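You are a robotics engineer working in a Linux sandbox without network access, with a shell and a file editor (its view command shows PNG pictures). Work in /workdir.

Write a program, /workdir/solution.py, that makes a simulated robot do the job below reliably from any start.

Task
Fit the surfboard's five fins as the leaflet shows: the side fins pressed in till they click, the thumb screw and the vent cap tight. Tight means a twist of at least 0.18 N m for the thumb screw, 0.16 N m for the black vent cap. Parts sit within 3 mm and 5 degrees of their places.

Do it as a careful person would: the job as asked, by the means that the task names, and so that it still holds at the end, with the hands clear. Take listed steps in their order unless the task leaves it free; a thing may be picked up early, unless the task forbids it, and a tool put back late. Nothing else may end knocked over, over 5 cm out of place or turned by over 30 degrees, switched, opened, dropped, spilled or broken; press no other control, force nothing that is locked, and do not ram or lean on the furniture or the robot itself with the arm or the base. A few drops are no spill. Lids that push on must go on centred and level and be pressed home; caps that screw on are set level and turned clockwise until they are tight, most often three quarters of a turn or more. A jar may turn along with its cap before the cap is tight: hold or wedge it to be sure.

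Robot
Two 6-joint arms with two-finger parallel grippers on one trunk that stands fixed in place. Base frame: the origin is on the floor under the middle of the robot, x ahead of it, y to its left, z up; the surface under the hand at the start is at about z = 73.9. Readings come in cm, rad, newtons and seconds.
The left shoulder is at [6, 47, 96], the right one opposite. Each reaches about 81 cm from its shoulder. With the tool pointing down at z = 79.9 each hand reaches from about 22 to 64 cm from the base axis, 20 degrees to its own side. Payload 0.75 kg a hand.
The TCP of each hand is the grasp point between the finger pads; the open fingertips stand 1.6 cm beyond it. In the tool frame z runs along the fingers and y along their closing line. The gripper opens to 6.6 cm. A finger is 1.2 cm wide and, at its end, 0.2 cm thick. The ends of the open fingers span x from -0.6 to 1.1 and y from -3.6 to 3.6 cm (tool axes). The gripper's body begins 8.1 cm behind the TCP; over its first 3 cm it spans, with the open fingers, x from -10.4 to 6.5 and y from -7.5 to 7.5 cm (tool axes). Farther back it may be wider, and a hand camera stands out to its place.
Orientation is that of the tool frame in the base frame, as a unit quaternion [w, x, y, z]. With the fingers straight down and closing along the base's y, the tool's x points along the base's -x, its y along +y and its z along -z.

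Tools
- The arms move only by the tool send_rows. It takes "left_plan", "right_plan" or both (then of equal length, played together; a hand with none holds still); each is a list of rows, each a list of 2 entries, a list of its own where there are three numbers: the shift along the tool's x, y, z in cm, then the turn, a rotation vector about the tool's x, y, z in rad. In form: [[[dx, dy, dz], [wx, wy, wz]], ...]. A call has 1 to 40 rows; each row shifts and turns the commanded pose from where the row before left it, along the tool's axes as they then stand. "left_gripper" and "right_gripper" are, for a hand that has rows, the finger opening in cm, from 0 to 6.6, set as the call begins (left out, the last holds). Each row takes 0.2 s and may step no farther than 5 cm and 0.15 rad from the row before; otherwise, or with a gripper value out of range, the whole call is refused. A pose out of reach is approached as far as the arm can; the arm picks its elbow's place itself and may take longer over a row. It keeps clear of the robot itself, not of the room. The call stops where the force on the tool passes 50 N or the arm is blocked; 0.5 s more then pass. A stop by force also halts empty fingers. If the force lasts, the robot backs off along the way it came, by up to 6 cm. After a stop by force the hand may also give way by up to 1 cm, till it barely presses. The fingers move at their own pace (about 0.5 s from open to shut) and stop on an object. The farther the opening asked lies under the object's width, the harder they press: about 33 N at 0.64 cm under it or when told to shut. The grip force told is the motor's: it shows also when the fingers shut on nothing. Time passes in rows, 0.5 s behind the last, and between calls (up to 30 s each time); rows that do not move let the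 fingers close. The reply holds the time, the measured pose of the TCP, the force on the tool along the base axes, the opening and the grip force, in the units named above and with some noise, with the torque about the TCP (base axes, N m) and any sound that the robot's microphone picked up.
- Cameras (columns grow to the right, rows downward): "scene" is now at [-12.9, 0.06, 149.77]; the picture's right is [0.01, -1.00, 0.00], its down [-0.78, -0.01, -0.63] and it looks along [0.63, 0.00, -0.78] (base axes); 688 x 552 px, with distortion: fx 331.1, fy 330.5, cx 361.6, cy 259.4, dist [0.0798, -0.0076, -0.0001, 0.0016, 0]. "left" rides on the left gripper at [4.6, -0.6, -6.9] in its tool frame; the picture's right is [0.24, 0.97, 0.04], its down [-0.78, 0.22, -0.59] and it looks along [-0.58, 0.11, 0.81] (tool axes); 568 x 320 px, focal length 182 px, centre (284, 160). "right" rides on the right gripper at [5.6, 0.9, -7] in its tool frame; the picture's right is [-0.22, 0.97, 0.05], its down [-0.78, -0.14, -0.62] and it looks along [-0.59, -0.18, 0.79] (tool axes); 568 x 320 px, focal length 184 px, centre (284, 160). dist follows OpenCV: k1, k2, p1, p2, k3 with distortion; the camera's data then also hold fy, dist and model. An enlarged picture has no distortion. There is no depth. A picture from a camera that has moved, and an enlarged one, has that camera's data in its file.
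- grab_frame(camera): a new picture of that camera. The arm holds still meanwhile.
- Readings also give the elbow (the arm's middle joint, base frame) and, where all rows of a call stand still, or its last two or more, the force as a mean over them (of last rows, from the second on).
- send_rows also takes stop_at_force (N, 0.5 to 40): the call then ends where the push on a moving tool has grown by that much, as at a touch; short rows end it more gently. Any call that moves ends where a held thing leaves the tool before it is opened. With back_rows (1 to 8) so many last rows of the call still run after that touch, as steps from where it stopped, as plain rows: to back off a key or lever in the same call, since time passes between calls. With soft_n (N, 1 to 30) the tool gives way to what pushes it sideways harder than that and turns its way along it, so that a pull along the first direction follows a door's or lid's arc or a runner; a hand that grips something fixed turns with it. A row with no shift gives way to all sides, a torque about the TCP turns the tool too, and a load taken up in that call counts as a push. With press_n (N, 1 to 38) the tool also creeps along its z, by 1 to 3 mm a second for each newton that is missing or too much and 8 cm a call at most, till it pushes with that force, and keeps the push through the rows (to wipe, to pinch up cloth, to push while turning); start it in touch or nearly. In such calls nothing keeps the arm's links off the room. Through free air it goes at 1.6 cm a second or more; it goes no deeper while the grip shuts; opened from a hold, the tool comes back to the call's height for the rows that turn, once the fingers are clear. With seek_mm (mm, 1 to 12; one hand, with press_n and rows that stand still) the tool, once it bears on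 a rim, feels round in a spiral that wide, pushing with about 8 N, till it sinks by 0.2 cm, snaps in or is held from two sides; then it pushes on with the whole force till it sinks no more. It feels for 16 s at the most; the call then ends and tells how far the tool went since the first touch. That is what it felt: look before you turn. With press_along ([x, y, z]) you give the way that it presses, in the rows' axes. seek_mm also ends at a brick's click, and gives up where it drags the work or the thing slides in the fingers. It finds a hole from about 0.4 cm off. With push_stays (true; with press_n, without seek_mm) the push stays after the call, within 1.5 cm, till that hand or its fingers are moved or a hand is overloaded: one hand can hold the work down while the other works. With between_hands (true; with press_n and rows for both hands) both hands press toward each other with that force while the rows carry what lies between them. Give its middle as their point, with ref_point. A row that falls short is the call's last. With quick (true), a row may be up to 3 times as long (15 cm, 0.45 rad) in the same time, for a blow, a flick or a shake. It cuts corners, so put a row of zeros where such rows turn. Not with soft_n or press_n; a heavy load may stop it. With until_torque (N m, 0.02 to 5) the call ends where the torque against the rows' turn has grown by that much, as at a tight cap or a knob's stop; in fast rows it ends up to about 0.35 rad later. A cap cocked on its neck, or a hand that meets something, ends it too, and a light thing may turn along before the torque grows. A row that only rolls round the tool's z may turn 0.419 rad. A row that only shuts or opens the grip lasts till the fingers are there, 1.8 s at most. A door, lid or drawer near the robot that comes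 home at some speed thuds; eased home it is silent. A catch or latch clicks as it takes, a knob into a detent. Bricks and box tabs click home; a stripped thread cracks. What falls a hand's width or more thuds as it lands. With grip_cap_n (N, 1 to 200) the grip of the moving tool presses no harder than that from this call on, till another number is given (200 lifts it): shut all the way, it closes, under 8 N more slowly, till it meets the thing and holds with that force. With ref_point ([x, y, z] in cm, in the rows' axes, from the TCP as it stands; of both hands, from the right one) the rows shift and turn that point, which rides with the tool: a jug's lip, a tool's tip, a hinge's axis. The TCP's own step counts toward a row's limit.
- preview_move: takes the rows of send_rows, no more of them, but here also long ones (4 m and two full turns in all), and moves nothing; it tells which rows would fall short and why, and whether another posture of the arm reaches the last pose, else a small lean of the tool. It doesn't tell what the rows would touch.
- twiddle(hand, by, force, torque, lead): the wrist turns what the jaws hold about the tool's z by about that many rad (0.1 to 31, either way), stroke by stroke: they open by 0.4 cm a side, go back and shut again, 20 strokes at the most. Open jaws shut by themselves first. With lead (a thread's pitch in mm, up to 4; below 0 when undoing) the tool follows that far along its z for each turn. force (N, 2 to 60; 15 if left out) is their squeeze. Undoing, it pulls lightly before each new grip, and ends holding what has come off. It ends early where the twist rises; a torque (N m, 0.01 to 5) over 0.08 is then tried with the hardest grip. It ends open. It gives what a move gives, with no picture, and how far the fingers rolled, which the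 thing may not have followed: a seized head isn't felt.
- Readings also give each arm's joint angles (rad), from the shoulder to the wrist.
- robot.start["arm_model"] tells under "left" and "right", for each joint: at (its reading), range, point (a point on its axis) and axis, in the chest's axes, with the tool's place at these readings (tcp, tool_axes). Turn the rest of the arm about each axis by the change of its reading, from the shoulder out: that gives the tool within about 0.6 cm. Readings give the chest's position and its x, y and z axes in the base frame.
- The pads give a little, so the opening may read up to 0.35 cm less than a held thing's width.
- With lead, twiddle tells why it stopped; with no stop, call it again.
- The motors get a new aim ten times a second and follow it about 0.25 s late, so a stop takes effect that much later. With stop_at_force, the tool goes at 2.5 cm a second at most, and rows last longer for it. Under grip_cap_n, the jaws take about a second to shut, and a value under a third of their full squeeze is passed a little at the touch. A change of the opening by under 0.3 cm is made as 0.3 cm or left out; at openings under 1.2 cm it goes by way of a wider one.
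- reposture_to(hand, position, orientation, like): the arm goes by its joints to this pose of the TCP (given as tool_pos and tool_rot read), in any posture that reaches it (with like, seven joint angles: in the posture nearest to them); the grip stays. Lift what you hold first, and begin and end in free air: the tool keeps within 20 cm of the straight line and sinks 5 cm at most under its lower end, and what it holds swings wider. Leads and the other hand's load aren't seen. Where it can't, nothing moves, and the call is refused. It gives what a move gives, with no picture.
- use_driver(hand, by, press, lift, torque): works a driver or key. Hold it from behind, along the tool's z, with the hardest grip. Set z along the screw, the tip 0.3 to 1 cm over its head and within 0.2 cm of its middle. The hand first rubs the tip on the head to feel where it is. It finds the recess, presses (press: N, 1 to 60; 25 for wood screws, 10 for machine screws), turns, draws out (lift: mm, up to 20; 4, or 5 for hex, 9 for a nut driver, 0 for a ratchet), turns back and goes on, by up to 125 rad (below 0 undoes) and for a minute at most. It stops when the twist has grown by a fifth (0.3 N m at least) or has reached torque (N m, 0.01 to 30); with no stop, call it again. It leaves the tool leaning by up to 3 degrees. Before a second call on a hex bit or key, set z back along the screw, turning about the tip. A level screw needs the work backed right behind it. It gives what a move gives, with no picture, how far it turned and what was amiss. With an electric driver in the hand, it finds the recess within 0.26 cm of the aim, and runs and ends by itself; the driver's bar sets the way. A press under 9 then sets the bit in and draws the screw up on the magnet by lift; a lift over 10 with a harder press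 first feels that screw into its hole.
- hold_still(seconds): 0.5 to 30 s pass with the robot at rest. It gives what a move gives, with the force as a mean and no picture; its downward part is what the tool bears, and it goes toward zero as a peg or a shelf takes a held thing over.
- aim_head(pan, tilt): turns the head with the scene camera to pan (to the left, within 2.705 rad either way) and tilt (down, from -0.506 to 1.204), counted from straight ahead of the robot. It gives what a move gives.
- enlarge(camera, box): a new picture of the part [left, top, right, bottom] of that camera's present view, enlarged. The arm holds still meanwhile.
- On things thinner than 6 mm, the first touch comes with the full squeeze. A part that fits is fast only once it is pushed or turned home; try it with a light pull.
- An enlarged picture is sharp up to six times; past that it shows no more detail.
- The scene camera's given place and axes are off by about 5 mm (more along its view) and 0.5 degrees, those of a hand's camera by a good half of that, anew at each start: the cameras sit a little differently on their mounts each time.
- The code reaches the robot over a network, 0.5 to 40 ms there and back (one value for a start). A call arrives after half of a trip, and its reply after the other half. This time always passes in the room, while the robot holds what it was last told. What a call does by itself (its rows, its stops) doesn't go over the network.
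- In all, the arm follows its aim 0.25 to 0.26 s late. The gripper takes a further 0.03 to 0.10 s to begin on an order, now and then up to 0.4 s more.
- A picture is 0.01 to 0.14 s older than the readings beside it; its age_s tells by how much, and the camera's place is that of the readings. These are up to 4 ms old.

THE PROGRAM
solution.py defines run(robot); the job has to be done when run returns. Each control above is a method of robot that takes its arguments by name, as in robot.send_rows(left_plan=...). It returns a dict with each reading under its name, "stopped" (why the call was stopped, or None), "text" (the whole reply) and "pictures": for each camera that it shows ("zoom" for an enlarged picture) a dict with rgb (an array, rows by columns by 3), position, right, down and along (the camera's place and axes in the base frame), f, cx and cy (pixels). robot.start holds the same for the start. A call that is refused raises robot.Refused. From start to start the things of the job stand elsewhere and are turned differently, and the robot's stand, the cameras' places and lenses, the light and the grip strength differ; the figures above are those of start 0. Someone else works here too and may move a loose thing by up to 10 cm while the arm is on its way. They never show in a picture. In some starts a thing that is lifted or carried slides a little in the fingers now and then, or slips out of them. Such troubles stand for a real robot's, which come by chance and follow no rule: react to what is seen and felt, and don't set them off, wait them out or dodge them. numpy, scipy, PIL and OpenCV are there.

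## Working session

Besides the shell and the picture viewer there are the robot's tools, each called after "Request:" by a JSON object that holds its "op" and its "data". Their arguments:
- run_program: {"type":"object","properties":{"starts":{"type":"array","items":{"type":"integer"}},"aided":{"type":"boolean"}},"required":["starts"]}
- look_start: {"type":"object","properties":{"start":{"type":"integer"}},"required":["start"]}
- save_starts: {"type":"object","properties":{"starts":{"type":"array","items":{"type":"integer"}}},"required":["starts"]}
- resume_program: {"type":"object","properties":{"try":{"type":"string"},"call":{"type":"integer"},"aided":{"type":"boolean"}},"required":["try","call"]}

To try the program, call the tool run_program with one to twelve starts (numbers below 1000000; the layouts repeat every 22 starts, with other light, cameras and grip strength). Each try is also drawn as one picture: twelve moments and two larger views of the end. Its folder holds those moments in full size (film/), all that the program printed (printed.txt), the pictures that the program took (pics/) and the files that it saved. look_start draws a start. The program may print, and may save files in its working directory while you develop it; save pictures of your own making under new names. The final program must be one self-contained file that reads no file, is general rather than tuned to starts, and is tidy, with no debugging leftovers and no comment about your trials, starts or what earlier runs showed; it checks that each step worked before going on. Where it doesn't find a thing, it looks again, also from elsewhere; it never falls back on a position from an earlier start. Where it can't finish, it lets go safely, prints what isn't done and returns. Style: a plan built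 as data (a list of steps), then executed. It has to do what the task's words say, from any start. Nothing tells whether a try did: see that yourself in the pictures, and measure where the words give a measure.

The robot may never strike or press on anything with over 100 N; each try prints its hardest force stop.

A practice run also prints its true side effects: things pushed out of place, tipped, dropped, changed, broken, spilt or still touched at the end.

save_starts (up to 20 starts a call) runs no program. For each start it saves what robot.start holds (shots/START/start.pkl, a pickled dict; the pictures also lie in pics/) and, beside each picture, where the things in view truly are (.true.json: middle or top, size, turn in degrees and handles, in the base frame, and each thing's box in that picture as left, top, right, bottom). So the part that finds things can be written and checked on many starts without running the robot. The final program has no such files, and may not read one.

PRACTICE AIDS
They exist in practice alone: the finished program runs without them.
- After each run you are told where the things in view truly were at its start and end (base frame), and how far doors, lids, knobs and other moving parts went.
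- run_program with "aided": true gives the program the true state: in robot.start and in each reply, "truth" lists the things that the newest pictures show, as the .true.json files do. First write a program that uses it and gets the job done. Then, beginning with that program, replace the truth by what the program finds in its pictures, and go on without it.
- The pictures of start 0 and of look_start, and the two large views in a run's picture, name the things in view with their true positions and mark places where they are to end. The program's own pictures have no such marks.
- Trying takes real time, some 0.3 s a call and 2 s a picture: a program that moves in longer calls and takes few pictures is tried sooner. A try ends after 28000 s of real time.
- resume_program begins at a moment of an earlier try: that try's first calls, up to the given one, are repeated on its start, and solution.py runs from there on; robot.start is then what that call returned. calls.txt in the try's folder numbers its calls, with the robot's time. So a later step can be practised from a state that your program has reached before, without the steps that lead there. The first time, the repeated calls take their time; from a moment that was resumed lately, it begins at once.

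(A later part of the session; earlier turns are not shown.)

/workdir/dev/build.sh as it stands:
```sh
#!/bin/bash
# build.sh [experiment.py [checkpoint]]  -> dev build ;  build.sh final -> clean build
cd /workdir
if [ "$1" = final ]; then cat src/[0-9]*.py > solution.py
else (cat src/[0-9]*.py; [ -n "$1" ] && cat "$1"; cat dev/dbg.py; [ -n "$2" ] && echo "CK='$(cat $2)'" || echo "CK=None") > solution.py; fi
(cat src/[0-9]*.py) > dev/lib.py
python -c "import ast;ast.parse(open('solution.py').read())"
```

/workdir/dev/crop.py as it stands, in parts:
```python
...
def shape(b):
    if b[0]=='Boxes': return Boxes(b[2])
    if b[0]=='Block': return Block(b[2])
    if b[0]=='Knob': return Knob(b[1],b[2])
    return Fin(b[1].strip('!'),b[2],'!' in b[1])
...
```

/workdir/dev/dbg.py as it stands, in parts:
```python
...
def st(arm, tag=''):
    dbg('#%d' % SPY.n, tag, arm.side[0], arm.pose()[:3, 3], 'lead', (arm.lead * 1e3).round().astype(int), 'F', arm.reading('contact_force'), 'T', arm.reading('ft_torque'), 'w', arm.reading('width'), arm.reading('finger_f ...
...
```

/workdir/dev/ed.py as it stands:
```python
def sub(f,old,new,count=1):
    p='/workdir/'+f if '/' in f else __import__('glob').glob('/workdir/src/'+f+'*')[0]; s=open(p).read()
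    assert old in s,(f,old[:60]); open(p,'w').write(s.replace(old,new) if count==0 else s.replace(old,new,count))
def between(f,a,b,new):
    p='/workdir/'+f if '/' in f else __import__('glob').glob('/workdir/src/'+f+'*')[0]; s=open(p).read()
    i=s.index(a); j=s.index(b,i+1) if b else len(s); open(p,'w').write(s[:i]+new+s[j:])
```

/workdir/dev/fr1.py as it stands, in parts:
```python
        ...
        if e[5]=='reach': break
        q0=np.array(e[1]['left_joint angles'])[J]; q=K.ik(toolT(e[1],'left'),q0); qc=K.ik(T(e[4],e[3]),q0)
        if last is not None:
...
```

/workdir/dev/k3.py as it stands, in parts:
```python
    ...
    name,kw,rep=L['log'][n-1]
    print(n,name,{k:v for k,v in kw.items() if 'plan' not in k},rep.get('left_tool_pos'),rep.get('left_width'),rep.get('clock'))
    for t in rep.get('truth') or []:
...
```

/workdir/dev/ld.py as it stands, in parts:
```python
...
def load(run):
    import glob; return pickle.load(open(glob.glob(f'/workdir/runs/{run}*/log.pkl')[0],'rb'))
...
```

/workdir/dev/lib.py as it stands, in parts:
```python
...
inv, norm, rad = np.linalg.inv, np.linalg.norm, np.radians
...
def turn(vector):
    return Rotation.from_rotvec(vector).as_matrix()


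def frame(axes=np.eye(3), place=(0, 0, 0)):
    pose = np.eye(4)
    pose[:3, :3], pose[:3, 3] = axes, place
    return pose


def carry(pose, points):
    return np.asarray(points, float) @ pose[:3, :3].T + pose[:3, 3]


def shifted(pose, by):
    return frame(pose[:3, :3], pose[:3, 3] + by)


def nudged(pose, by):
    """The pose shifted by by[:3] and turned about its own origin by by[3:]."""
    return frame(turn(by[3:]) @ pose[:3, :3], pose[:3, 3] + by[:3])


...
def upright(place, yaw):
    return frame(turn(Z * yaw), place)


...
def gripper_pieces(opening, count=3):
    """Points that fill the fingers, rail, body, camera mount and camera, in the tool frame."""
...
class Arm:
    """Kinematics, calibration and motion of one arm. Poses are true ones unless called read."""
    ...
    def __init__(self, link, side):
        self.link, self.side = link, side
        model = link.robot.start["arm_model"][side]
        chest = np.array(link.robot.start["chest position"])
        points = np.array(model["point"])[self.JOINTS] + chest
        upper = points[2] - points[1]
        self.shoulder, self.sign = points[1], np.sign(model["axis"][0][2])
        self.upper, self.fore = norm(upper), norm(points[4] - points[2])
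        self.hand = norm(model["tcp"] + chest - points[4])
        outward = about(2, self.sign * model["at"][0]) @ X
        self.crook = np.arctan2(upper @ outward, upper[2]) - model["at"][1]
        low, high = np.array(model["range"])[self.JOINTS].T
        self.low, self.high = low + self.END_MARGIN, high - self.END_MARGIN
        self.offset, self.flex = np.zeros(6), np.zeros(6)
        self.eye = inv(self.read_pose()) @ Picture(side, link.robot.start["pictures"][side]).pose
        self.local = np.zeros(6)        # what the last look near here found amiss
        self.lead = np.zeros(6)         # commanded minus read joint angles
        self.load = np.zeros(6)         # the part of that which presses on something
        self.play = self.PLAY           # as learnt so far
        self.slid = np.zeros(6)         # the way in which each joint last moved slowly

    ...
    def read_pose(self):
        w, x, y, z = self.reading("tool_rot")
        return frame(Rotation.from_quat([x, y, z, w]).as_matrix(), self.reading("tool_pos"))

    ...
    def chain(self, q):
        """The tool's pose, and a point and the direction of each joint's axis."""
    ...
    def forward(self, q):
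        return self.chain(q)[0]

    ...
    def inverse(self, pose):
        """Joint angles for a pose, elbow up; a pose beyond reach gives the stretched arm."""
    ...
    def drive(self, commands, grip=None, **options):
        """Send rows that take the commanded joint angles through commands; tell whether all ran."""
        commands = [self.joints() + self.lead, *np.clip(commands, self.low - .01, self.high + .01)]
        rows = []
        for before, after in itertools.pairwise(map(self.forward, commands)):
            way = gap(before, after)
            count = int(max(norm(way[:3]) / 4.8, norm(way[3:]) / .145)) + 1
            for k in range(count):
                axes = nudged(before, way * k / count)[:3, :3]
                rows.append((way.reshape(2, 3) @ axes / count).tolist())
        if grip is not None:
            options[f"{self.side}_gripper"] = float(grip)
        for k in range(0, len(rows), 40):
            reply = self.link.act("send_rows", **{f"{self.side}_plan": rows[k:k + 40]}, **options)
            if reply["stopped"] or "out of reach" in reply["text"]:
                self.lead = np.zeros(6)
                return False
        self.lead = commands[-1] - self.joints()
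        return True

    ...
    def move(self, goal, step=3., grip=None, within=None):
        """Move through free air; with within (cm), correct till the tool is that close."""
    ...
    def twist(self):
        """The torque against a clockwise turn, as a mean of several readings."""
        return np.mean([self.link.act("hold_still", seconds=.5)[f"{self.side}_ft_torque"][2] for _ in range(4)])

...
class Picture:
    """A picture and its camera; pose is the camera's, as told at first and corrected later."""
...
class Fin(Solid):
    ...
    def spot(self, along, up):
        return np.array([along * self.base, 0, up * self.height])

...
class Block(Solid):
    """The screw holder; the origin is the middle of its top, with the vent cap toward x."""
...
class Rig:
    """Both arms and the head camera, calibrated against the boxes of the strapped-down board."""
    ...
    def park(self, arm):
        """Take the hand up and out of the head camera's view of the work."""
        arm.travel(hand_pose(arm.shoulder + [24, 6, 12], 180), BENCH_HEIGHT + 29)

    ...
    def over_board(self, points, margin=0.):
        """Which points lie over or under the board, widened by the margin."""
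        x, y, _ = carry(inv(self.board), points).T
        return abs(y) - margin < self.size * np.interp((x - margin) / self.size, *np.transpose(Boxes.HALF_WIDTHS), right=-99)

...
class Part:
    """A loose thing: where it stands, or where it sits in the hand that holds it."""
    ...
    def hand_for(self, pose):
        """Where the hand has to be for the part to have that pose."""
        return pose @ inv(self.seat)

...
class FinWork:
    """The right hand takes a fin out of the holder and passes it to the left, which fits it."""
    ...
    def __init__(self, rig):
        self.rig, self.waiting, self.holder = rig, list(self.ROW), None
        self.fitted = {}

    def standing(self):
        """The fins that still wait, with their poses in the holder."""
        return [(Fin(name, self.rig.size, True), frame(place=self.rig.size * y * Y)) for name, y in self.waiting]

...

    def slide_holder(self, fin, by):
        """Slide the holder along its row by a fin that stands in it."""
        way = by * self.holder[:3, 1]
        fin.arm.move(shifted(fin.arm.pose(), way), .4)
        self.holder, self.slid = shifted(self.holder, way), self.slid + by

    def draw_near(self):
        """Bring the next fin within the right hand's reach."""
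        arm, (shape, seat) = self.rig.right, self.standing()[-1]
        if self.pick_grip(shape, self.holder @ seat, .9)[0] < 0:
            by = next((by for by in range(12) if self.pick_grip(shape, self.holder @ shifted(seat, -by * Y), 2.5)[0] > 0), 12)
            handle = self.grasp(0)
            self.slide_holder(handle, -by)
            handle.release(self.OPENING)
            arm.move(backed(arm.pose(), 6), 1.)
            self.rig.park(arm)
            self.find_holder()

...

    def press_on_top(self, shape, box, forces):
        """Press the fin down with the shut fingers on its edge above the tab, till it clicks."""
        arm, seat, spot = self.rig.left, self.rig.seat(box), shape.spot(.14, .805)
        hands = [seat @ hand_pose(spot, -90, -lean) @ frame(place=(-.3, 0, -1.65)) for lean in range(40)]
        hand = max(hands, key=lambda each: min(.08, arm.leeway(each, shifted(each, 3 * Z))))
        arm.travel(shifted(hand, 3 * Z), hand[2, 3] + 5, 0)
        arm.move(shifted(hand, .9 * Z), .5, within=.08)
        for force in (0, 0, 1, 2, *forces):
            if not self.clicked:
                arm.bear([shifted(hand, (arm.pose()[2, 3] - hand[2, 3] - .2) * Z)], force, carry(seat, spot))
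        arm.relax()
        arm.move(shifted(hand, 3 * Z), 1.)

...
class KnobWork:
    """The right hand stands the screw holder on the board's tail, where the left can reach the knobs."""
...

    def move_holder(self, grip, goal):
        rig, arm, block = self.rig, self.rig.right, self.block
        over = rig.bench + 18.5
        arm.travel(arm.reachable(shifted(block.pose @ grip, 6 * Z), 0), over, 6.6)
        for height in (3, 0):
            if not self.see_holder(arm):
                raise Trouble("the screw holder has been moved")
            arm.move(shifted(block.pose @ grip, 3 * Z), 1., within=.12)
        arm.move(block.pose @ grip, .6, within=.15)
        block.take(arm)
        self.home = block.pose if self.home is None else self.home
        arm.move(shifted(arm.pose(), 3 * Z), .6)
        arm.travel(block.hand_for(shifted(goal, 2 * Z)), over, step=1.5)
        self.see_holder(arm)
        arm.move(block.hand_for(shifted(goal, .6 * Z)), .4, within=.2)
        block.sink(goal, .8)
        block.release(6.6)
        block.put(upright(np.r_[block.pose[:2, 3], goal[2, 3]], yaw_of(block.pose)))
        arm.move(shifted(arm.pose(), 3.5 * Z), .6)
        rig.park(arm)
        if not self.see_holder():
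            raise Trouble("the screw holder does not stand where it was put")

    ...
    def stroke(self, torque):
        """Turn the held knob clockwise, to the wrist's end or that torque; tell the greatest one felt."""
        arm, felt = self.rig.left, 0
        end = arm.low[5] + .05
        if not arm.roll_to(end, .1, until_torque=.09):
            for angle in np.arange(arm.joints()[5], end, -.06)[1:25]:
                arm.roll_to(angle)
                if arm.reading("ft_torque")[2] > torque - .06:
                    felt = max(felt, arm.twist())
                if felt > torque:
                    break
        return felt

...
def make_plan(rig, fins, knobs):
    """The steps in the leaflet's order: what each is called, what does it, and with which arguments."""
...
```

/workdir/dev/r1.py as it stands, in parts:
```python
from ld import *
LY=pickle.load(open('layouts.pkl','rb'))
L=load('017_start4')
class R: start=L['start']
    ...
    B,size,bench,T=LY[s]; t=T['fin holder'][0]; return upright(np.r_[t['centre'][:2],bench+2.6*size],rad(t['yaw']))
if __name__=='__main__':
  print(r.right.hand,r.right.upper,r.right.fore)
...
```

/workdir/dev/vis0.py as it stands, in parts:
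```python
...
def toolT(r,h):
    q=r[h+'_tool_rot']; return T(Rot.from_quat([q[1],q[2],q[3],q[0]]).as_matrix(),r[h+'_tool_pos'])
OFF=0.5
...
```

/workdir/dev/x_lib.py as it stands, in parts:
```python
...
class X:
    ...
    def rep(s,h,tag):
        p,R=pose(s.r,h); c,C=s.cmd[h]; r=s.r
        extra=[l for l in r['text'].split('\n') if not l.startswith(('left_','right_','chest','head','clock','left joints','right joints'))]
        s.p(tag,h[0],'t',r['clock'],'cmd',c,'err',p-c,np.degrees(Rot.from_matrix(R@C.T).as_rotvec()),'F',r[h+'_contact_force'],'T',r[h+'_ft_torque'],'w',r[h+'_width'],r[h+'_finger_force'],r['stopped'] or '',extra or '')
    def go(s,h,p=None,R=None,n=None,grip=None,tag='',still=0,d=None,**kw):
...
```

Request:
{"op": "run_program", "data": {"starts": [2,3,4,5,6,7,8,9,12,14,18,20], "aided": true}}

```text
start 2: the program ran to its end; ended at 94 s after 66 calls; force stops 0; side effects: fin big a is still touched; picture: runs/018_start2/film.png
truly, at the start (base frame, cm): red centre fin middle [60.5, -6.5, 82.2], turned -86.0 degrees; orange fin middle [37.5, -10.0, 81.2], turned -86.0 degrees; orange fin middle [43.2, -9.7, 81.2], turned -86.0 degrees; yellow fin middle [48.8, -9.0, 80.0], turned -87.0 degrees; yellow fin middle [54.5, -8.6, 80.0], turned -86.0 degrees; thumb screw middle [37.4, -24.3, 76.7], turned -58.0 degrees; black vent cap middle [42.7, -26.5, 76.7], turned -79.0 degrees; screw holder middle [40.1, -25.4, 75.4], turned -113.0 degrees; fin holder middle [48.7, -8.1, 75.5], turned -86.0 degrees
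truly, at the end (base frame, cm): red centre fin middle [59.4, -6.8, 82.2], turned -87.0 degrees; orange fin middle [36.2, -10.4, 81.3], turned -88.0 degrees; orange fin middle [42.1, -9.9, 81.2], turned -87.0 degrees; yellow fin middle [47.7, -9.3, 80.0], turned -87.0 degrees; yellow fin middle [53.4, -8.9, 80.0], turned -87.0 degrees; thumb screw middle [37.4, -24.3, 76.7], turned -58.0 degrees; black vent cap middle [42.7, -26.5, 76.7], turned -79.0 degrees; screw holder middle [40.1, -25.4, 75.4], turned -113.0 degrees; fin holder middle [47.6, -8.3, 75.5], turned -87.0 degrees; leaflet middle [77.0, -14.2, 87.2], turned -82.0 degrees
AttributeError: 'FinWork' object has no attribute 'slid'

start 3: the program ran to its end; ended at 92 s after 65 calls; force stops 0; side effects: fin centre is still touched; picture: runs/018_start3/film.png
truly, at the start (base frame, cm): red centre fin middle [59.4, -8.5, 82.2], turned -94.0 degrees; orange fin middle [34.5, -8.8, 81.2], turned -94.0 degrees; orange fin middle [40.6, -9.2, 81.2], turned -94.0 degrees; yellow fin middle [46.6, -9.4, 79.8], turned -94.0 degrees; yellow fin middle [52.7, -9.8, 79.8], turned -94.0 degrees; thumb screw middle [32.6, -23.1, 76.3], turned -63.0 degrees; black vent cap middle [38.5, -24.4, 76.3], turned -124.0 degrees; screw holder middle [35.6, -23.7, 74.9], turned -102.0 degrees; fin holder middle [46.7, -8.4, 75.0], turned -94.0 degrees
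truly, at the end (base frame, cm): red centre fin middle [59.5, -8.5, 82.2], turned -94.0 degrees; orange fin middle [34.5, -8.8, 81.2], turned -94.0 degrees; orange fin middle [40.6, -9.2, 81.2], turned -94.0 degrees; yellow fin middle [46.6, -9.4, 79.8], turned -94.0 degrees; yellow fin middle [52.7, -9.8, 79.8], turned -94.0 degrees; thumb screw middle [32.6, -23.1, 76.3], turned -63.0 degrees; black vent cap middle [38.5, -24.4, 76.3], turned -124.0 degrees; fin holder middle [46.7, -8.4, 75.0], turned -94.0 degrees; leaflet middle [75.3, -28.3, 86.5], turned -91.0 degrees; screw holder middle [35.6, -23.7, 74.9], turned -102.0 degrees
AttributeError: 'FinWork' object has no attribute 'slid'

start 4: the program ran to its end; ended at 96 s after 62 calls; force stops 0; side effects: fin big a is still touched; fin holder was pushed out of place; picture: runs/018_start4/film.png
truly, at the start (base frame, cm): red centre fin middle [59.9, -1.1, 81.7], turned -70.0 degrees; orange fin middle [37.1, -11.6, 80.7], turned -70.0 degrees; orange fin middle [42.9, -9.5, 80.7], turned -70.0 degrees; yellow fin middle [48.5, -7.2, 79.3], turned -70.0 degrees; yellow fin middle [54.3, -5.1, 79.3], turned -70.0 degrees; thumb screw middle [42.1, -28.6, 75.7], turned -75.0 degrees; black vent cap middle [48.1, -29.6, 75.7], turned 87.0 degrees; fin holder middle [48.2, -6.2, 74.4], turned -70.0 degrees; screw holder middle [45.1, -29.1, 74.3], turned -100.0 degrees
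truly, at the end (base frame, cm): red centre fin middle [52.2, -4.2, 81.7], turned -71.0 degrees; orange fin middle [29.1, -14.7, 80.8], turned -71.0 degrees; orange fin middle [35.1, -12.4, 80.7], turned -71.0 degrees; yellow fin middle [40.8, -10.1, 79.3], turned -71.0 degrees; yellow fin middle [46.5, -8.1, 79.3], turned -71.0 degrees; thumb screw middle [42.1, -28.6, 75.7], turned -75.0 degrees; black vent cap middle [48.1, -29.6, 75.7], turned 87.0 degrees; fin holder middle [40.4, -9.2, 74.4], turned -71.0 degrees; screw holder middle [45.1, -29.1, 74.3], turned -100.0 degrees
AttributeError: 'FinWork' object has no attribute 'slid'

start 5: the program ran to its end; ended at 93 s after 65 calls; force stops 0; side effects: fin centre is still touched; picture: runs/018_start5/film.png
truly, at the start (base frame, cm): red centre fin middle [61.9, -7.4, 81.6], turned -106.0 degrees; orange fin middle [38.6, -2.9, 80.6], turned -107.0 degrees; orange fin middle [44.2, -4.5, 80.6], turned -106.0 degrees; yellow fin middle [49.8, -5.8, 79.3], turned -106.0 degrees; yellow fin middle [55.3, -7.4, 79.3], turned -106.0 degrees; thumb screw middle [36.0, -23.2, 75.9], turned 149.0 degrees; black vent cap middle [41.5, -25.2, 75.9], turned -148.0 degrees; screw holder middle [38.8, -24.2, 74.6], turned -110.0 degrees; fin holder middle [50.1, -4.9, 74.7], turned -106.0 degrees
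truly, at the end (base frame, cm): red centre fin middle [61.9, -7.5, 81.6], turned -106.0 degrees; orange fin middle [38.6, -2.9, 80.6], turned -107.0 degrees; orange fin middle [44.2, -4.5, 80.6], turned -106.0 degrees; yellow fin middle [49.8, -5.8, 79.3], turned -106.0 degrees; yellow fin middle [55.3, -7.4, 79.3], turned -106.0 degrees; thumb screw middle [36.0, -23.2, 75.9], turned 149.0 degrees; black vent cap middle [41.5, -25.2, 75.9], turned -148.0 degrees; fin holder middle [50.1, -4.9, 74.7], turned -106.0 degrees; leaflet middle [82.4, -4.9, 87.7], turned -95.0 degrees; screw holder middle [38.8, -24.2, 74.6], turned -110.0 degrees
AttributeError: 'FinWork' object has no attribute 'slid'

start 6: the program ran to its end; ended at 92 s after 59 calls; force stops 0; side effects: fin big a is still touched; picture: runs/018_start6/film.png
truly, at the start (base frame, cm): red centre fin middle [61.5, -5.2, 83.9], turned -88.0 degrees; orange fin middle [35.7, -8.4, 82.8], turned -88.0 degrees; orange fin middle [42.1, -8.2, 82.8], turned -88.0 degrees; yellow fin middle [48.4, -7.6, 81.4], turned -88.0 degrees; yellow fin middle [54.7, -7.4, 81.4], turned -88.0 degrees; thumb screw middle [54.7, -26.0, 77.7], turned -73.0 degrees; black vent cap middle [60.6, -28.3, 77.7], turned -154.0 degrees; fin holder middle [48.4, -6.6, 76.4], turned -88.0 degrees; screw holder middle [57.6, -27.1, 76.2], turned -111.0 degrees
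truly, at the end (base frame, cm): red centre fin middle [59.5, -5.7, 83.9], turned -89.0 degrees; orange fin middle [33.2, -8.9, 83.1], turned -89.0 degrees; orange fin middle [40.1, -8.5, 82.8], turned -89.0 degrees; yellow fin middle [46.4, -8.0, 81.4], turned -89.0 degrees; yellow fin middle [52.7, -7.9, 81.4], turned -89.0 degrees; thumb screw middle [54.7, -26.0, 77.7], turned -73.0 degrees; black vent cap middle [60.6, -28.3, 77.7], turned -154.0 degrees; fin holder middle [46.3, -7.0, 76.4], turned -89.0 degrees; screw holder middle [57.6, -27.1, 76.2], turned -111.0 degrees
AttributeError: 'FinWork' object has no attribute 'slid'

start 7: the program ran to its end; ended at 87 s after 59 calls; force stops 0; side effects: fin centre is still touched; picture: runs/018_start7/film.png
truly, at the start (base frame, cm): red centre fin middle [60.4, -10.7, 82.7], turned -106.0 degrees; orange fin middle [36.2, -6.1, 81.6], turned -106.0 degrees; orange fin middle [42.0, -7.7, 81.6], turned -106.0 degrees; yellow fin middle [47.8, -9.0, 80.3], turned -106.0 degrees; yellow fin middle [53.6, -10.7, 80.3], turned -106.0 degrees; thumb screw middle [47.2, -23.7, 76.8], turned 169.0 degrees; black vent cap middle [53.1, -24.8, 76.8], turned 167.0 degrees; screw holder middle [50.2, -24.3, 75.4], turned -101.0 degrees; fin holder middle [48.1, -8.1, 75.5], turned -106.0 degrees
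truly, at the end (base frame, cm): red centre fin middle [60.5, -10.7, 82.7], turned -106.0 degrees; orange fin middle [36.2, -6.1, 81.6], turned -106.0 degrees; orange fin middle [42.0, -7.7, 81.6], turned -106.0 degrees; yellow fin middle [47.8, -9.0, 80.3], turned -106.0 degrees; yellow fin middle [53.6, -10.7, 80.3], turned -106.0 degrees; thumb screw middle [47.2, -23.7, 76.8], turned 169.0 degrees; black vent cap middle [53.1, -24.8, 76.8], turned 167.0 degrees; screw holder middle [50.2, -24.3, 75.4], turned -101.0 degrees; fin holder middle [48.1, -8.1, 75.5], turned -106.0 degrees; leaflet middle [80.2, -25.9, 87.8], turned -90.0 degrees
AttributeError: 'FinWork' object has no attribute 'slid'

start 8: the program ran to its end; ended at 90 s after 61 calls; force stops 0; side effects: fin centre is still touched; picture: runs/018_start8/film.png
truly, at the start (base frame, cm): red centre fin middle [58.3, -10.2, 82.6], turned -103.0 degrees; orange fin middle [33.2, -6.8, 81.5], turned -103.0 degrees; orange fin middle [39.2, -8.1, 81.5], turned -103.0 degrees; yellow fin middle [45.3, -9.2, 80.1], turned -103.0 degrees; yellow fin middle [51.3, -10.6, 80.1], turned -103.0 degrees; thumb screw middle [39.7, -25.3, 76.5], turned -10.0 degrees; black vent cap middle [45.2, -28.3, 76.5], turned -110.0 degrees; screw holder middle [42.5, -26.8, 75.1], turned -119.0 degrees; fin holder middle [45.5, -8.2, 75.2], turned -103.0 degrees; leaflet middle [74.0, -16.6, 87.8], turned -95.0 degrees
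truly, at the end (base frame, cm): red centre fin middle [58.4, -10.2, 82.6], turned -103.0 degrees; orange fin middle [33.2, -6.8, 81.5], turned -103.0 degrees; orange fin middle [39.2, -8.1, 81.5], turned -103.0 degrees; yellow fin middle [45.3, -9.2, 80.1], turned -103.0 degrees; yellow fin middle [51.3, -10.6, 80.1], turned -103.0 degrees; thumb screw middle [39.7, -25.3, 76.5], turned -10.0 degrees; black vent cap middle [45.2, -28.3, 76.5], turned -110.0 degrees; leaflet middle [74.0, -16.6, 87.8], turned -95.0 degrees; fin holder middle [45.5, -8.2, 75.2], turned -103.0 degrees; screw holder middle [42.5, -26.8, 75.1], turned -119.0 degrees
AttributeError: 'FinWork' object has no attribute 'slid'

start 9: the program ran to its end; ended at 90 s after 65 calls; force stops 0; side effects: fin centre is still touched; picture: runs/018_start9/film.png
truly, at the start (base frame, cm): red centre fin middle [55.2, -2.9, 82.1], turned -111.0 degrees; orange fin middle [31.8, 3.9, 81.1], turned -111.0 degrees; orange fin middle [37.4, 1.7, 81.1], turned -111.0 degrees; yellow fin middle [43.0, -0.1, 79.8], turned -111.0 degrees; yellow fin middle [48.5, -2.3, 79.8], turned -111.0 degrees; thumb screw middle [51.8, -26.5, 76.4], turned 115.0 degrees; black vent cap middle [56.6, -23.0, 76.4], turned 94.0 degrees; fin holder middle [43.4, 0.8, 75.1], turned -111.0 degrees; screw holder middle [54.2, -24.8, 75.0], turned -53.0 degrees
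truly, at the end (base frame, cm): red centre fin middle [55.2, -2.8, 82.2], turned -111.0 degrees; orange fin middle [31.8, 3.9, 81.1], turned -111.0 degrees; orange fin middle [37.4, 1.7, 81.1], turned -111.0 degrees; yellow fin middle [43.0, -0.1, 79.8], turned -111.0 degrees; yellow fin middle [48.5, -2.3, 79.8], turned -111.0 degrees; thumb screw middle [51.8, -26.5, 76.4], turned 115.0 degrees; black vent cap middle [56.6, -23.0, 76.4], turned 94.0 degrees; fin holder middle [43.4, 0.8, 75.1], turned -111.0 degrees; screw holder middle [54.2, -24.8, 75.0], turned -53.0 degrees; leaflet middle [81.2, -20.9, 87.3], turned -75.0 degrees
AttributeError: 'FinWork' object has no attribute 'slid'

start 12: the program ran to its end; ended at 90 s after 63 calls; force stops 0; side effects: fin centre is still touched; picture: runs/018_start12/film.png
truly, at the start (base frame, cm): red centre fin middle [52.4, -1.6, 81.1], turned -85.0 degrees; orange fin middle [29.3, -5.5, 80.1], turned -85.0 degrees; orange fin middle [35.0, -5.1, 80.1], turned -85.0 degrees; yellow fin middle [40.7, -4.3, 78.9], turned -85.0 degrees; yellow fin middle [46.3, -3.9, 78.9], turned -85.0 degrees; thumb screw middle [45.7, -16.1, 75.6], turned 103.0 degrees; black vent cap middle [51.3, -17.2, 75.6], turned 171.0 degrees; fin holder middle [40.6, -3.4, 74.3], turned -85.0 degrees; screw holder middle [48.5, -16.6, 74.2], turned -101.0 degrees
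truly, at the end (base frame, cm): red centre fin middle [52.5, -1.6, 81.1], turned -85.0 degrees; orange fin middle [29.3, -5.5, 80.1], turned -85.0 degrees; orange fin middle [35.0, -5.1, 80.1], turned -85.0 degrees; yellow fin middle [40.7, -4.3, 78.9], turned -85.0 degrees; yellow fin middle [46.3, -3.9, 78.9], turned -85.0 degrees; thumb screw middle [45.7, -16.1, 75.6], turned 103.0 degrees; black vent cap middle [51.3, -17.2, 75.6], turned 171.0 degrees; screw holder middle [48.5, -16.6, 74.2], turned -101.0 degrees; fin holder middle [40.6, -3.4, 74.3], turned -85.0 degrees; leaflet middle [76.3, -14.1, 87.3], turned -101.0 degrees
AttributeError: 'FinWork' object has no attribute 'slid'

start 14: the program ran to its end; ended at 94 s after 66 calls; force stops 0; side effects: fin big a is still touched; picture: runs/018_start14/film.png
truly, at the start (base frame, cm): red centre fin middle [57.8, 0.0, 83.2], turned -74.0 degrees; orange fin middle [35.5, -8.6, 82.2], turned -74.0 degrees; orange fin middle [41.1, -7.0, 82.2], turned -74.0 degrees; yellow fin middle [46.6, -5.1, 80.9], turned -74.0 degrees; yellow fin middle [52.3, -3.5, 80.9], turned -74.0 degrees; thumb screw middle [42.4, -24.3, 77.5], turned 21.0 degrees; black vent cap middle [48.1, -25.7, 77.5], turned -1.0 degrees; fin holder middle [46.4, -4.2, 76.2], turned -74.0 degrees; screw holder middle [45.3, -25.0, 76.1], turned -104.0 degrees
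truly, at the end (base frame, cm): red centre fin middle [54.1, -1.8, 83.2], turned -75.0 degrees; orange fin middle [31.3, -10.3, 82.5], turned -75.0 degrees; orange fin middle [37.3, -8.5, 82.2], turned -75.0 degrees; yellow fin middle [42.8, -6.7, 80.9], turned -75.0 degrees; yellow fin middle [48.5, -5.2, 80.9], turned -75.0 degrees; thumb screw middle [42.4, -24.3, 77.5], turned 21.0 degrees; black vent cap middle [48.1, -25.7, 77.5], turned -1.0 degrees; fin holder middle [42.5, -5.8, 76.2], turned -75.0 degrees; screw holder middle [45.3, -25.0, 76.1], turned -104.0 degrees; leaflet middle [76.3, -13.0, 88.4], turned -92.0 degrees
AttributeError: 'FinWork' object has no attribute 'slid'

start 18: the program ran to its end; ended at 94 s after 63 calls; force stops 0; side effects: fin big a is still touched; picture: runs/018_start18/film.png
truly, at the start (base frame, cm): red centre fin middle [57.8, 0.1, 82.5], turned -84.0 degrees; orange fin middle [32.1, -5.1, 81.4], turned -84.0 degrees; orange fin middle [38.4, -4.4, 81.4], turned -84.0 degrees; yellow fin middle [44.8, -3.4, 80.0], turned -84.0 degrees; yellow fin middle [51.1, -2.6, 80.0], turned -84.0 degrees; thumb screw middle [34.8, -21.0, 76.3], turned 161.0 degrees; black vent cap middle [40.3, -17.7, 76.3], turned 62.0 degrees; screw holder middle [37.5, -19.4, 74.8], turned -59.0 degrees; fin holder middle [44.6, -2.3, 74.9], turned -84.0 degrees
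truly, at the end (base frame, cm): red centre fin middle [55.3, -0.9, 82.5], turned -85.0 degrees; orange fin middle [29.2, -5.9, 81.5], turned -85.0 degrees; orange fin middle [35.9, -5.1, 81.4], turned -85.0 degrees; yellow fin middle [42.3, -4.1, 80.0], turned -85.0 degrees; yellow fin middle [48.6, -3.5, 80.0], turned -85.0 degrees; thumb screw middle [34.8, -21.0, 76.3], turned 161.0 degrees; black vent cap middle [40.3, -17.7, 76.3], turned 62.0 degrees; screw holder middle [37.5, -19.4, 74.8], turned -59.0 degrees; fin holder middle [42.1, -3.1, 74.9], turned -84.0 degrees
AttributeError: 'FinWork' object has no attribute 'slid'

start 20: the program ran to its end; ended at 92 s after 63 calls; force stops 0; side effects: fin centre is still touched; picture: runs/018_start20/film.png
truly, at the start (base frame, cm): red centre fin middle [62.7, -15.9, 80.9], turned -122.0 degrees; orange fin middle [42.5, -5.5, 79.9], turned -122.0 degrees; orange fin middle [47.2, -8.5, 79.9], turned -122.0 degrees; yellow fin middle [52.0, -11.2, 78.7], turned -122.0 degrees; yellow fin middle [56.7, -14.1, 78.7], turned -122.0 degrees; thumb screw middle [38.4, -30.2, 75.5], turned -175.0 degrees; black vent cap middle [43.8, -29.3, 75.5], turned 166.0 degrees; screw holder middle [41.1, -29.7, 74.2], turned -81.0 degrees; fin holder middle [52.5, -10.4, 74.3], turned -122.0 degrees
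truly, at the end (base frame, cm): red centre fin middle [62.7, -15.9, 80.9], turned -122.0 degrees; orange fin middle [42.5, -5.5, 79.9], turned -122.0 degrees; orange fin middle [47.2, -8.5, 79.9], turned -122.0 degrees; yellow fin middle [52.0, -11.2, 78.7], turned -122.0 degrees; yellow fin middle [56.7, -14.1, 78.7], turned -122.0 degrees; thumb screw middle [38.4, -30.2, 75.5], turned -175.0 degrees; black vent cap middle [43.8, -29.3, 75.5], turned 166.0 degrees; fin holder middle [52.5, -10.4, 74.3], turned -122.0 degrees; leaflet middle [81.0, -19.8, 85.4], turned -102.0 degrees; screw holder middle [41.1, -29.7, 74.2], turned -81.0 degrees
AttributeError: 'FinWork' object has no attribute 'slid'
```

```bash
cd /workdir/dev && python - <<'E'
from ed import *
sub('50','''        self.fitted = {}
''','''        self.fitted, self.slid = {}, 0
''')
E
./build.sh dev/e5.py; cat > mock.py <<'E'
"""Kinematic mock: smoke test and clearance check.  mock.py layouts... (100+ = random)"""
from ld import *
import lib, sys, traceback, glob
LY=pickle.load(open('layouts.pkl','rb')); START=load('017_start4')['start']
def boxdist(P,pose,half):
    d=abs(carry(inv(pose),P))-half; return (norm(np.maximum(d,0),axis=1)+np.minimum(d.max(1),0)).min()
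def solid(shape):
    p=shape.points
    if isinstance(shape,Fin): c=shape.spot(.15,.4); return np.concatenate([p[::3],*(c+k*(p[p[:,2]>.5][::6]-c) for k in (.33,.66))])
    return p[::3]
class World:
    class Refused(Exception): pass
    def __init__(w,s):
        rng=np.random.default_rng(s); B,size,bench,T=LY[s%22]; w.board,w.size,w.bench=B,size,B[2,3]-9.2*size; w.start=START
        t=T['fin holder'][0]; w.holder=upright(np.r_[t['centre'][:2],w.bench+2.6*size],rad(t['yaw']))
        t=T['screw holder'][0]; w.block=upright(np.r_[t['centre'][:2],w.bench+2.4*size],rad(t['yaw']+90))
        if s>=100:
            w.board=nudged(w.board,np.r_[rng.normal(size=2)*1.5,0,0,0,rng.normal()*.04])
        w.worst={}; w.n=0; w.parts=[]; w.rig=None; w.notes=set(); w.width={'left':6.6,'right':6.6}; w.twist=0
    def begin(w):
        r=w.rig=Rig(w); w.cmd={k:a.read_pose() for k,a in r.arms.items()}
        w.fins=FinWork(r); w.knobs=KnobWork(r,w.fins); return r
    def reply(w,text='',stopped=None):
        d=dict(text=text,stopped=stopped)
        for k,a in w.rig.arms.items():
            q=a.inverse(w.cmd[k]); P=a.forward(q); x,y,z,ww=Rotation.from_matrix(P[:3,:3]).as_quat()
            d.update({k+'_tool_pos':P[:3,3],k+'_tool_rot':[ww,x,y,z],k+'_joint angles':np.insert(q,2,0),k+'_width':w.width[k],k+'_contact_force':[0,0,0],k+'_ft_torque':[0,0,w.twist],k+'_finger_force':30})
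        return d
    def hold_still(w,seconds): return w.reply()
    def aim_head(w,pan,tilt): return w.reply()
    def send_rows(w,**kw):
        w.n+=1; st=[f for f in traceback.extract_stack() if f.filename.endswith('lib.py') and f.name not in('act','drive','follow','move','travel','bear','sink','roll_to')]
        w.where='%s:%d'%(st[-1].name,st[-1].lineno)+('<'+st[-2].name if len(st)>1 else '')
        for k,a in w.rig.arms.items():
            if k+'_gripper' in kw: w.width[k]=kw[k+'_gripper'] or w.thick
            rows=kw.get(k+'_plan',[]); assert len(rows)<=40
            for i,(d,t) in enumerate(rows):
                assert norm(d)<=5 and norm(t)<=.15
                w.cmd[k]=w.cmd[k]@frame(turn(t),d)
                if norm(d)+20*norm(t)>1.5 or (i==len(rows)-1 and len(rows)>3): w.check(k)
        if 'until_torque' in kw and len(rows)<40: w.twist=.3; return w.reply(stopped='torque')
        return w.reply('snap' if 'press_on_top' in w.where and 'bear' in [f.name for f in traceback.extract_stack()] else '')
    def body(w,k):
        a=w.rig.arms[k]; return carry(w.cmd[k],np.concatenate(gripper_pieces(w.width[k],4)))
    def check(w,k):
        a=w.rig.arms[k]; s=w.size; G={'hand':(w.body(k),0)}; _,pts,_=a.chain(a.inverse(w.cmd[k])); G['arm']=np.linspace(pts[2],pts[3],8),4.
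        held=[p for p in w.parts if p.arm is a]
        for p in held: G[p.shape.name]=carry(w.cmd[k]@p.seat,solid(p.shape)),0
        H=w.fins.holder if w.fins.holder is not None else w.holder; Bk=w.knobs.block.pose if w.knobs.block else w.block
        clouds={'w-'+sh.name:carry(H@seat,solid(sh)) for sh,seat in w.fins.standing()[::-1]}
        clouds={'waiting':np.concatenate([carry(H@seat,solid(sh)) for sh,seat in w.fins.standing()]+[[[0,0,0]]]),'other':w.body('left' if k=='right' else 'right')}
        for b,(sh,P) in w.fins.fitted.items(): clouds[b]=carry(P,solid(sh))
        for g,(P,r) in G.items():
            ds={n:KDTree(c).query(P)[0].min() for n,c in clouds.items()}
            ds['bench']=P[:,2].min()-w.bench; ds['holder']=boxdist(P,shifted(H,-1.3*s*Z),s*np.array([7.5,15,1.3]))
            if not any(isinstance(p.shape,Block) for p in held): ds['block']=boxdist(P,shifted(Bk,-1.2*s*Z),s*np.array([6,2.5,1.2]))
            o=P[w.rig.over_board(P,.5)] if w.rig.board is not None else []
            if len(o): ds['board']=(abs(o[:,2]-w.board[2,3]+1.3)-1.3).min()
            for n,d in ds.items():
                key=(k[0],g,n,w.where)
                if d-r<min(1.,w.worst.get(key,9)): w.worst[key]=d-r
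W=None
def find_board(r):
    r.board,r.size,r.head=W.board,W.size,Picture('scene',START['pictures']['scene']).pose
    for a in r.arms.values(): a.play=a.PLAY=a.PLAY*1e-3; r.park(a)
def measure(r,bodies,arm=None,reaches=None):
    for b in bodies: b.seen={c:1. for c in ['scene']+([arm.side] if arm else [])}
def ffind(s):
    if s.holder is None: s.holder=W.holder
def kfind(s):
    if s.block is None: s.block=Part(s.rig,Block(W.size),W.block)
Rig.find_board=find_board; Rig.measure=measure; Rig.sight_board=lambda r,a: True; Rig.adjust=lambda r: None
FinWork.find_holder=ffind; KnobWork.find_holder=kfind
_i=Part.__init__; _t=Part.take; _s=Part.sink
def pinit(s,*a): _i(s,*a); W.parts.append(s)
def take(s,arm): W.thick=s.shape.thick; _t(s,arm); W.thick=0
def sink(s,mouth,enough,aside=(0,0)):
    d=min(enough+.05,{Fin:s.shape.depth-.12,Knob:.9,Block:0}[type(s.shape)]); s.arm.move(s.hand_for(shifted(mouth,-d*Z)),.3); return True
Part.__init__=pinit; Part.take=take; Part.sink=sink; Arm.STIFFNESS=Arm.STIFFNESS*1e3
OK={('hand','waiting','grasp'),('hand','waiting','take'),('hand','waiting','slide_holder'),('hand','waiting','grip'),('hand','waiting','draw_near'),('orange','waiting','slide_holder'),('hand','block','move_holder'),('hand','block','grip'),('hand','block','pick')}
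def expected(k,d):
    f=k[3].split(':')[0]
    if (k[1],k[2],f) in OK: return True
    if k[1] not in('hand','arm') and k[2] in('holder','board','block','bench','centre') and f in('pick','fit','feel_in','set_in','slide_holder','move_holder','grip','stroke') and k[1:3]!=('screw holder','centre'): return True
    return k[1]=='hand' and k[2] in('board','centre') and d>.3 and f in('tighten','stroke','grip','fit','move_holder','feel_in')
if __name__=='__main__':
  for s in map(int,sys.argv[1:]):
    W=World(s); W.thick=0; r=W.begin(); end='ok'
    for title,action,args in make_plan(r,W.fins,W.knobs):
        try: action(*args)
        except Trouble as e: end='TROUBLE %s: %s'%(title,e); break
    print(s,end,W.n,'; '.join('%s %.1f'%(' '.join(k),d) for k,d in W.worst.items() if not expected(k,d)),flush=True)
E
time python mock.py 4 15 2>&1 | cut -c1-900
```

```text
4 ok 319 r hand bench move_holder:1254<fetch_holder 0.5; r hand bench grip:315<take 0.5; r hand bench move_holder:1261<return_holder 0.5; r hand bench grip:315<release 0.5
15 ok 307 r hand bench move_holder:1254<fetch_holder 0.1; r hand bench grip:315<take 0.1; r hand board move_holder:1261<fetch_holder 0.1; r hand board grip:315<release 0.1; r hand board move_holder:1254<return_holder 0.1; r hand board grip:315<take 0.1; r hand bench move_holder:1260<return_holder 0.7; r hand bench move_holder:1261<return_holder 0.1; r hand bench grip:315<release 0.1
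real	2m12.528s
user	2m0.048s
sys	0m0.252s
```

```bash
cd /workdir/dev && python - <<'E'
from ed import *
f='dev/mock.py'
sub(f,"""        clouds={'w-'+sh.name:carry(H@seat,solid(sh)) for sh,seat in w.fins.standing()[::-1]}
        clouds={'waiting':np.concatenate([carry(H@seat,solid(sh)) for sh,seat in w.fins.standing()]+[[[0,0,0]]]),""","""        key=len(w.fins.waiting)
        if key not in w.cache: w.cache[key]=np.concatenate([carry(seat,solid(sh)) for sh,seat in w.fins.standing()]+[[[0,0,-99]]])
        clouds={'waiting':carry(H,w.cache[key]),""")
sub(f,"w.worst={};","w.worst={}; w.cache={};")
sub(f,"return carry(w.cmd[k],np.concatenate(gripper_pieces(w.width[k],4)))","return carry(w.cmd[k],pieces(w.width[k]))")
sub(f,"class World:","import functools\n@functools.cache\ndef pieces(o): return np.concatenate(gripper_pieces(o,4))\nclass World:")
sub(f,"    return k[1]=='hand' and k[2] in('board','centre') and d>.3 and","    return k[1]=='hand' and k[2] in('board','centre','bench') and d>0 and")
E
(OMP_NUM_THREADS=1 python mock.py $(seq 0 21) > mock.txt 2>&1 &)
```

```text
(no output)
```

Request:
{"op": "run_program", "data": {"starts": [2,3,4,5,6,7,12,20], "aided": true}}

```text
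start 2: the program ran to its end; ended at 313 s after 228 calls; force stops 0; side effects: none; picture: runs/019_start2/film.png
truly, at the start (base frame, cm): red centre fin middle [60.5, -6.5, 82.2], turned -86.0 degrees; orange fin middle [37.5, -10.0, 81.2], turned -86.0 degrees; orange fin middle [43.2, -9.7, 81.2], turned -86.0 degrees; yellow fin middle [48.8, -9.0, 80.0], turned -87.0 degrees; yellow fin middle [54.5, -8.6, 80.0], turned -86.0 degrees; thumb screw middle [37.4, -24.3, 76.7], turned -58.0 degrees; black vent cap middle [42.7, -26.5, 76.7], turned -79.0 degrees; screw holder middle [40.1, -25.4, 75.4], turned -113.0 degrees; fin holder middle [48.7, -8.1, 75.5], turned -86.0 degrees
truly, at the end (base frame, cm): red centre fin middle [49.4, 19.7, 88.3], turned -89.0 degrees; orange fin middle [36.2, -10.3, 81.2], turned -87.0 degrees; orange fin middle [41.9, -9.9, 81.2], turned -87.0 degrees; yellow fin middle [47.6, -9.2, 80.0], turned -87.0 degrees; yellow fin middle [53.3, -8.9, 80.0], turned -87.0 degrees; thumb screw middle [41.4, 12.5, 85.2], turned 52.0 degrees; black vent cap middle [41.0, 18.1, 85.2], turned 38.0 degrees; screw holder middle [41.2, 15.4, 83.9], turned 4.0 degrees; fin holder middle [47.5, -8.3, 75.5], turned -87.0 degrees
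<run_path>.Lost: the left hand does not hold the thumb screw

start 3: the program ran to its end; ended at 1303 s after 941 calls; force stops 0; side effects: none; picture: runs/019_start3/film.png
truly, at the start (base frame, cm): red centre fin middle [59.4, -8.5, 82.2], turned -94.0 degrees; orange fin middle [34.5, -8.8, 81.2], turned -94.0 degrees; orange fin middle [40.6, -9.2, 81.2], turned -94.0 degrees; yellow fin middle [46.6, -9.4, 79.8], turned -94.0 degrees; yellow fin middle [52.7, -9.8, 79.8], turned -94.0 degrees; thumb screw middle [32.6, -23.1, 76.3], turned -63.0 degrees; black vent cap middle [38.5, -24.4, 76.3], turned -124.0 degrees; screw holder middle [35.6, -23.7, 74.9], turned -102.0 degrees; fin holder middle [46.7, -8.4, 75.0], turned -94.0 degrees
truly, at the end (base frame, cm): red centre fin middle [52.7, 16.2, 88.7], turned -93.0 degrees; orange fin middle [38.3, 32.4, 87.7], turned -93.0 degrees; orange fin middle [68.6, 30.9, 87.7], turned -93.0 degrees; yellow fin middle [41.5, 19.4, 86.3], turned -93.0 degrees; yellow fin middle [64.1, 18.3, 86.3], turned -93.0 degrees; thumb screw middle [53.1, 25.4, 83.4], turned 174.0 degrees; black vent cap middle [53.8, 39.0, 83.0], turned 115.0 degrees; screw holder middle [35.8, -23.5, 74.9], turned -101.0 degrees; fin holder middle [46.7, -8.5, 75.0], turned -94.0 degrees

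start 4: the program ran to its end; ended at 1308 s after 923 calls; force stops 0; side effects: none; picture: runs/019_start4/film.png
truly, at the start (base frame, cm): red centre fin middle [59.9, -1.1, 81.7], turned -70.0 degrees; orange fin middle [37.1, -11.6, 80.7], turned -70.0 degrees; orange fin middle [42.9, -9.5, 80.7], turned -70.0 degrees; yellow fin middle [48.5, -7.2, 79.3], turned -70.0 degrees; yellow fin middle [54.3, -5.1, 79.3], turned -70.0 degrees; thumb screw middle [42.1, -28.6, 75.7], turned -75.0 degrees; black vent cap middle [48.1, -29.6, 75.7], turned 87.0 degrees; fin holder middle [48.2, -6.2, 74.4], turned -70.0 degrees; screw holder middle [45.1, -29.1, 74.3], turned -100.0 degrees
truly, at the end (base frame, cm): red centre fin middle [50.6, 16.1, 88.2], turned -92.0 degrees; orange fin middle [36.0, 32.4, 87.2], turned -92.0 degrees; orange fin middle [66.5, 31.2, 87.2], turned -92.0 degrees; yellow fin middle [39.3, 19.3, 85.9], turned -92.0 degrees; yellow fin middle [62.1, 18.4, 85.9], turned -92.0 degrees; thumb screw middle [51.0, 25.5, 82.9], turned 8.0 degrees; black vent cap middle [51.5, 39.2, 82.5], turned -91.0 degrees; screw holder middle [45.3, -29.1, 74.3], turned -100.0 degrees; fin holder middle [48.7, -6.1, 74.4], turned -71.0 degrees

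start 5: the program ran to its end; ended at 728 s after 507 calls; force stops 0; side effects: none; picture: runs/019_start5/film.png
truly, at the start (base frame, cm): red centre fin middle [61.9, -7.4, 81.6], turned -106.0 degrees; orange fin middle [38.6, -2.9, 80.6], turned -107.0 degrees; orange fin middle [44.2, -4.5, 80.6], turned -106.0 degrees; yellow fin middle [49.8, -5.8, 79.3], turned -106.0 degrees; yellow fin middle [55.3, -7.4, 79.3], turned -106.0 degrees; thumb screw middle [36.0, -23.2, 75.9], turned 149.0 degrees; black vent cap middle [41.5, -25.2, 75.9], turned -148.0 degrees; screw holder middle [38.8, -24.2, 74.6], turned -110.0 degrees; fin holder middle [50.1, -4.9, 74.7], turned -106.0 degrees
truly, at the end (base frame, cm): red centre fin middle [49.8, 20.5, 87.7], turned -85.0 degrees; orange fin middle [39.4, 1.9, 80.6], turned -115.0 degrees; orange fin middle [46.4, -1.4, 80.6], turned -115.0 degrees; yellow fin middle [50.9, -3.3, 79.3], turned -115.0 degrees; yellow fin middle [56.1, -5.7, 79.3], turned -115.0 degrees; thumb screw middle [49.1, 29.3, 82.7], turned 5.0 degrees; black vent cap middle [49.3, -0.2, 77.2], turned 39.0 degrees; screw holder middle [43.5, 10.1, 83.3], turned 5.0 degrees; fin holder middle [51.3, -2.4, 74.7], turned -115.0 degrees; leaflet middle [82.4, -4.9, 87.7], turned -95.0 degrees
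<run_path>.Trouble: the vent cap is not to be seen in its holder

start 6: the program ran to its end; ended at 1368 s after 989 calls; force stops 0; side effects: none; picture: runs/019_start6/film.png
truly, at the start (base frame, cm): red centre fin middle [61.5, -5.2, 83.9], turned -88.0 degrees; orange fin middle [35.7, -8.4, 82.8], turned -88.0 degrees; orange fin middle [42.1, -8.2, 82.8], turned -88.0 degrees; yellow fin middle [48.4, -7.6, 81.4], turned -88.0 degrees; yellow fin middle [54.7, -7.4, 81.4], turned -88.0 degrees; thumb screw middle [54.7, -26.0, 77.7], turned -73.0 degrees; black vent cap middle [60.6, -28.3, 77.7], turned -154.0 degrees; fin holder middle [48.4, -6.6, 76.4], turned -88.0 degrees; screw holder middle [57.6, -27.1, 76.2], turned -111.0 degrees
truly, at the end (base frame, cm): red centre fin middle [51.5, 17.6, 90.7], turned -88.0 degrees; orange fin middle [35.2, 33.3, 89.6], turned -88.0 degrees; orange fin middle [66.9, 34.2, 89.6], turned -88.0 degrees; yellow fin middle [39.6, 20.0, 88.2], turned -88.0 degrees; yellow fin middle [63.2, 20.7, 88.2], turned -88.0 degrees; thumb screw middle [51.2, 27.3, 85.1], turned -1.0 degrees; black vent cap middle [50.8, 41.5, 84.7], turned -166.0 degrees; screw holder middle [58.0, -27.2, 76.2], turned -112.0 degrees; fin holder middle [49.1, -6.6, 76.4], turned -88.0 degrees

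start 7: the program ran to its end; ended at 206 s after 142 calls; force stops 0; side effects: none; picture: runs/019_start7/film.png
truly, at the start (base frame, cm): red centre fin middle [60.4, -10.7, 82.7], turned -106.0 degrees; orange fin middle [36.2, -6.1, 81.6], turned -106.0 degrees; orange fin middle [42.0, -7.7, 81.6], turned -106.0 degrees; yellow fin middle [47.8, -9.0, 80.3], turned -106.0 degrees; yellow fin middle [53.6, -10.7, 80.3], turned -106.0 degrees; thumb screw middle [47.2, -23.7, 76.8], turned 169.0 degrees; black vent cap middle [53.1, -24.8, 76.8], turned 167.0 degrees; screw holder middle [50.2, -24.3, 75.4], turned -101.0 degrees; fin holder middle [48.1, -8.1, 75.5], turned -106.0 degrees
truly, at the end (base frame, cm): red centre fin middle [51.3, 16.0, 89.1], turned -90.0 degrees; orange fin middle [36.2, -6.1, 81.6], turned -106.0 degrees; orange fin middle [42.0, -7.7, 81.6], turned -106.0 degrees; yellow fin middle [47.8, -9.1, 80.3], turned -106.0 degrees; yellow fin middle [53.6, -10.7, 80.3], turned -106.0 degrees; thumb screw middle [47.1, -23.6, 76.8], turned 168.0 degrees; black vent cap middle [53.2, -24.9, 76.8], turned 167.0 degrees; fin holder middle [48.1, -8.1, 75.5], turned -106.0 degrees; screw holder middle [50.1, -24.2, 75.4], turned -101.0 degrees
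<run_path>.Lost: the right hand does not hold the screw holder

start 12: the program ran to its end; ended at 518 s after 337 calls; force stops 3, the hardest at 58 N; side effects: the hand isn't clear of fin screw; picture: runs/019_start12/film.png
truly, at the start (base frame, cm): red centre fin middle [52.4, -1.6, 81.1], turned -85.0 degrees; orange fin middle [29.3, -5.5, 80.1], turned -85.0 degrees; orange fin middle [35.0, -5.1, 80.1], turned -85.0 degrees; yellow fin middle [40.7, -4.3, 78.9], turned -85.0 degrees; yellow fin middle [46.3, -3.9, 78.9], turned -85.0 degrees; thumb screw middle [45.7, -16.1, 75.6], turned 103.0 degrees; black vent cap middle [51.3, -17.2, 75.6], turned 171.0 degrees; fin holder middle [40.6, -3.4, 74.3], turned -85.0 degrees; screw holder middle [48.5, -16.6, 74.2], turned -101.0 degrees
truly, at the end (base frame, cm): red centre fin middle [47.5, 27.6, 87.2], turned -86.0 degrees; orange fin middle [29.5, -5.1, 80.1], turned -86.0 degrees; orange fin middle [37.3, -3.1, 75.9], turned -132.0 degrees; yellow fin middle [41.6, -3.8, 78.9], turned -85.0 degrees; yellow fin middle [46.6, -3.4, 78.9], turned -85.0 degrees; thumb screw middle [46.9, 36.3, 82.2], turned 179.0 degrees; black vent cap middle [40.2, 21.7, 84.1], turned -83.0 degrees; screw holder middle [40.4, 18.9, 82.8], turned 5.0 degrees; fin holder middle [40.8, -3.0, 74.3], turned -85.0 degrees
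<run_path>.Lost: the left hand does not hold the thumb screw

start 20: the program ran to its end; ended at 1711 s after 1303 calls; force stops 0; side effects: none; picture: runs/019_start20/film.png
truly, at the start (base frame, cm): red centre fin middle [62.7, -15.9, 80.9], turned -122.0 degrees; orange fin middle [42.5, -5.5, 79.9], turned -122.0 degrees; orange fin middle [47.2, -8.5, 79.9], turned -122.0 degrees; yellow fin middle [52.0, -11.2, 78.7], turned -122.0 degrees; yellow fin middle [56.7, -14.1, 78.7], turned -122.0 degrees; thumb screw middle [38.4, -30.2, 75.5], turned -175.0 degrees; black vent cap middle [43.8, -29.3, 75.5], turned 166.0 degrees; screw holder middle [41.1, -29.7, 74.2], turned -81.0 degrees; fin holder middle [52.5, -10.4, 74.3], turned -122.0 degrees
truly, at the end (base frame, cm): red centre fin middle [51.5, 14.0, 86.8], turned -94.0 degrees; orange fin middle [38.6, 29.1, 85.9], turned -94.0 degrees; orange fin middle [66.3, 27.1, 85.9], turned -94.0 degrees; yellow fin middle [41.3, 17.2, 84.7], turned -94.0 degrees; yellow fin middle [61.9, 15.7, 84.7], turned -94.0 degrees; thumb screw middle [52.1, 22.4, 82.0], turned 40.0 degrees; black vent cap middle [52.9, 34.9, 81.6], turned 54.0 degrees; screw holder middle [41.1, -29.8, 74.2], turned -81.0 degrees; fin holder middle [52.5, -10.5, 74.3], turned -122.0 degrees
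```

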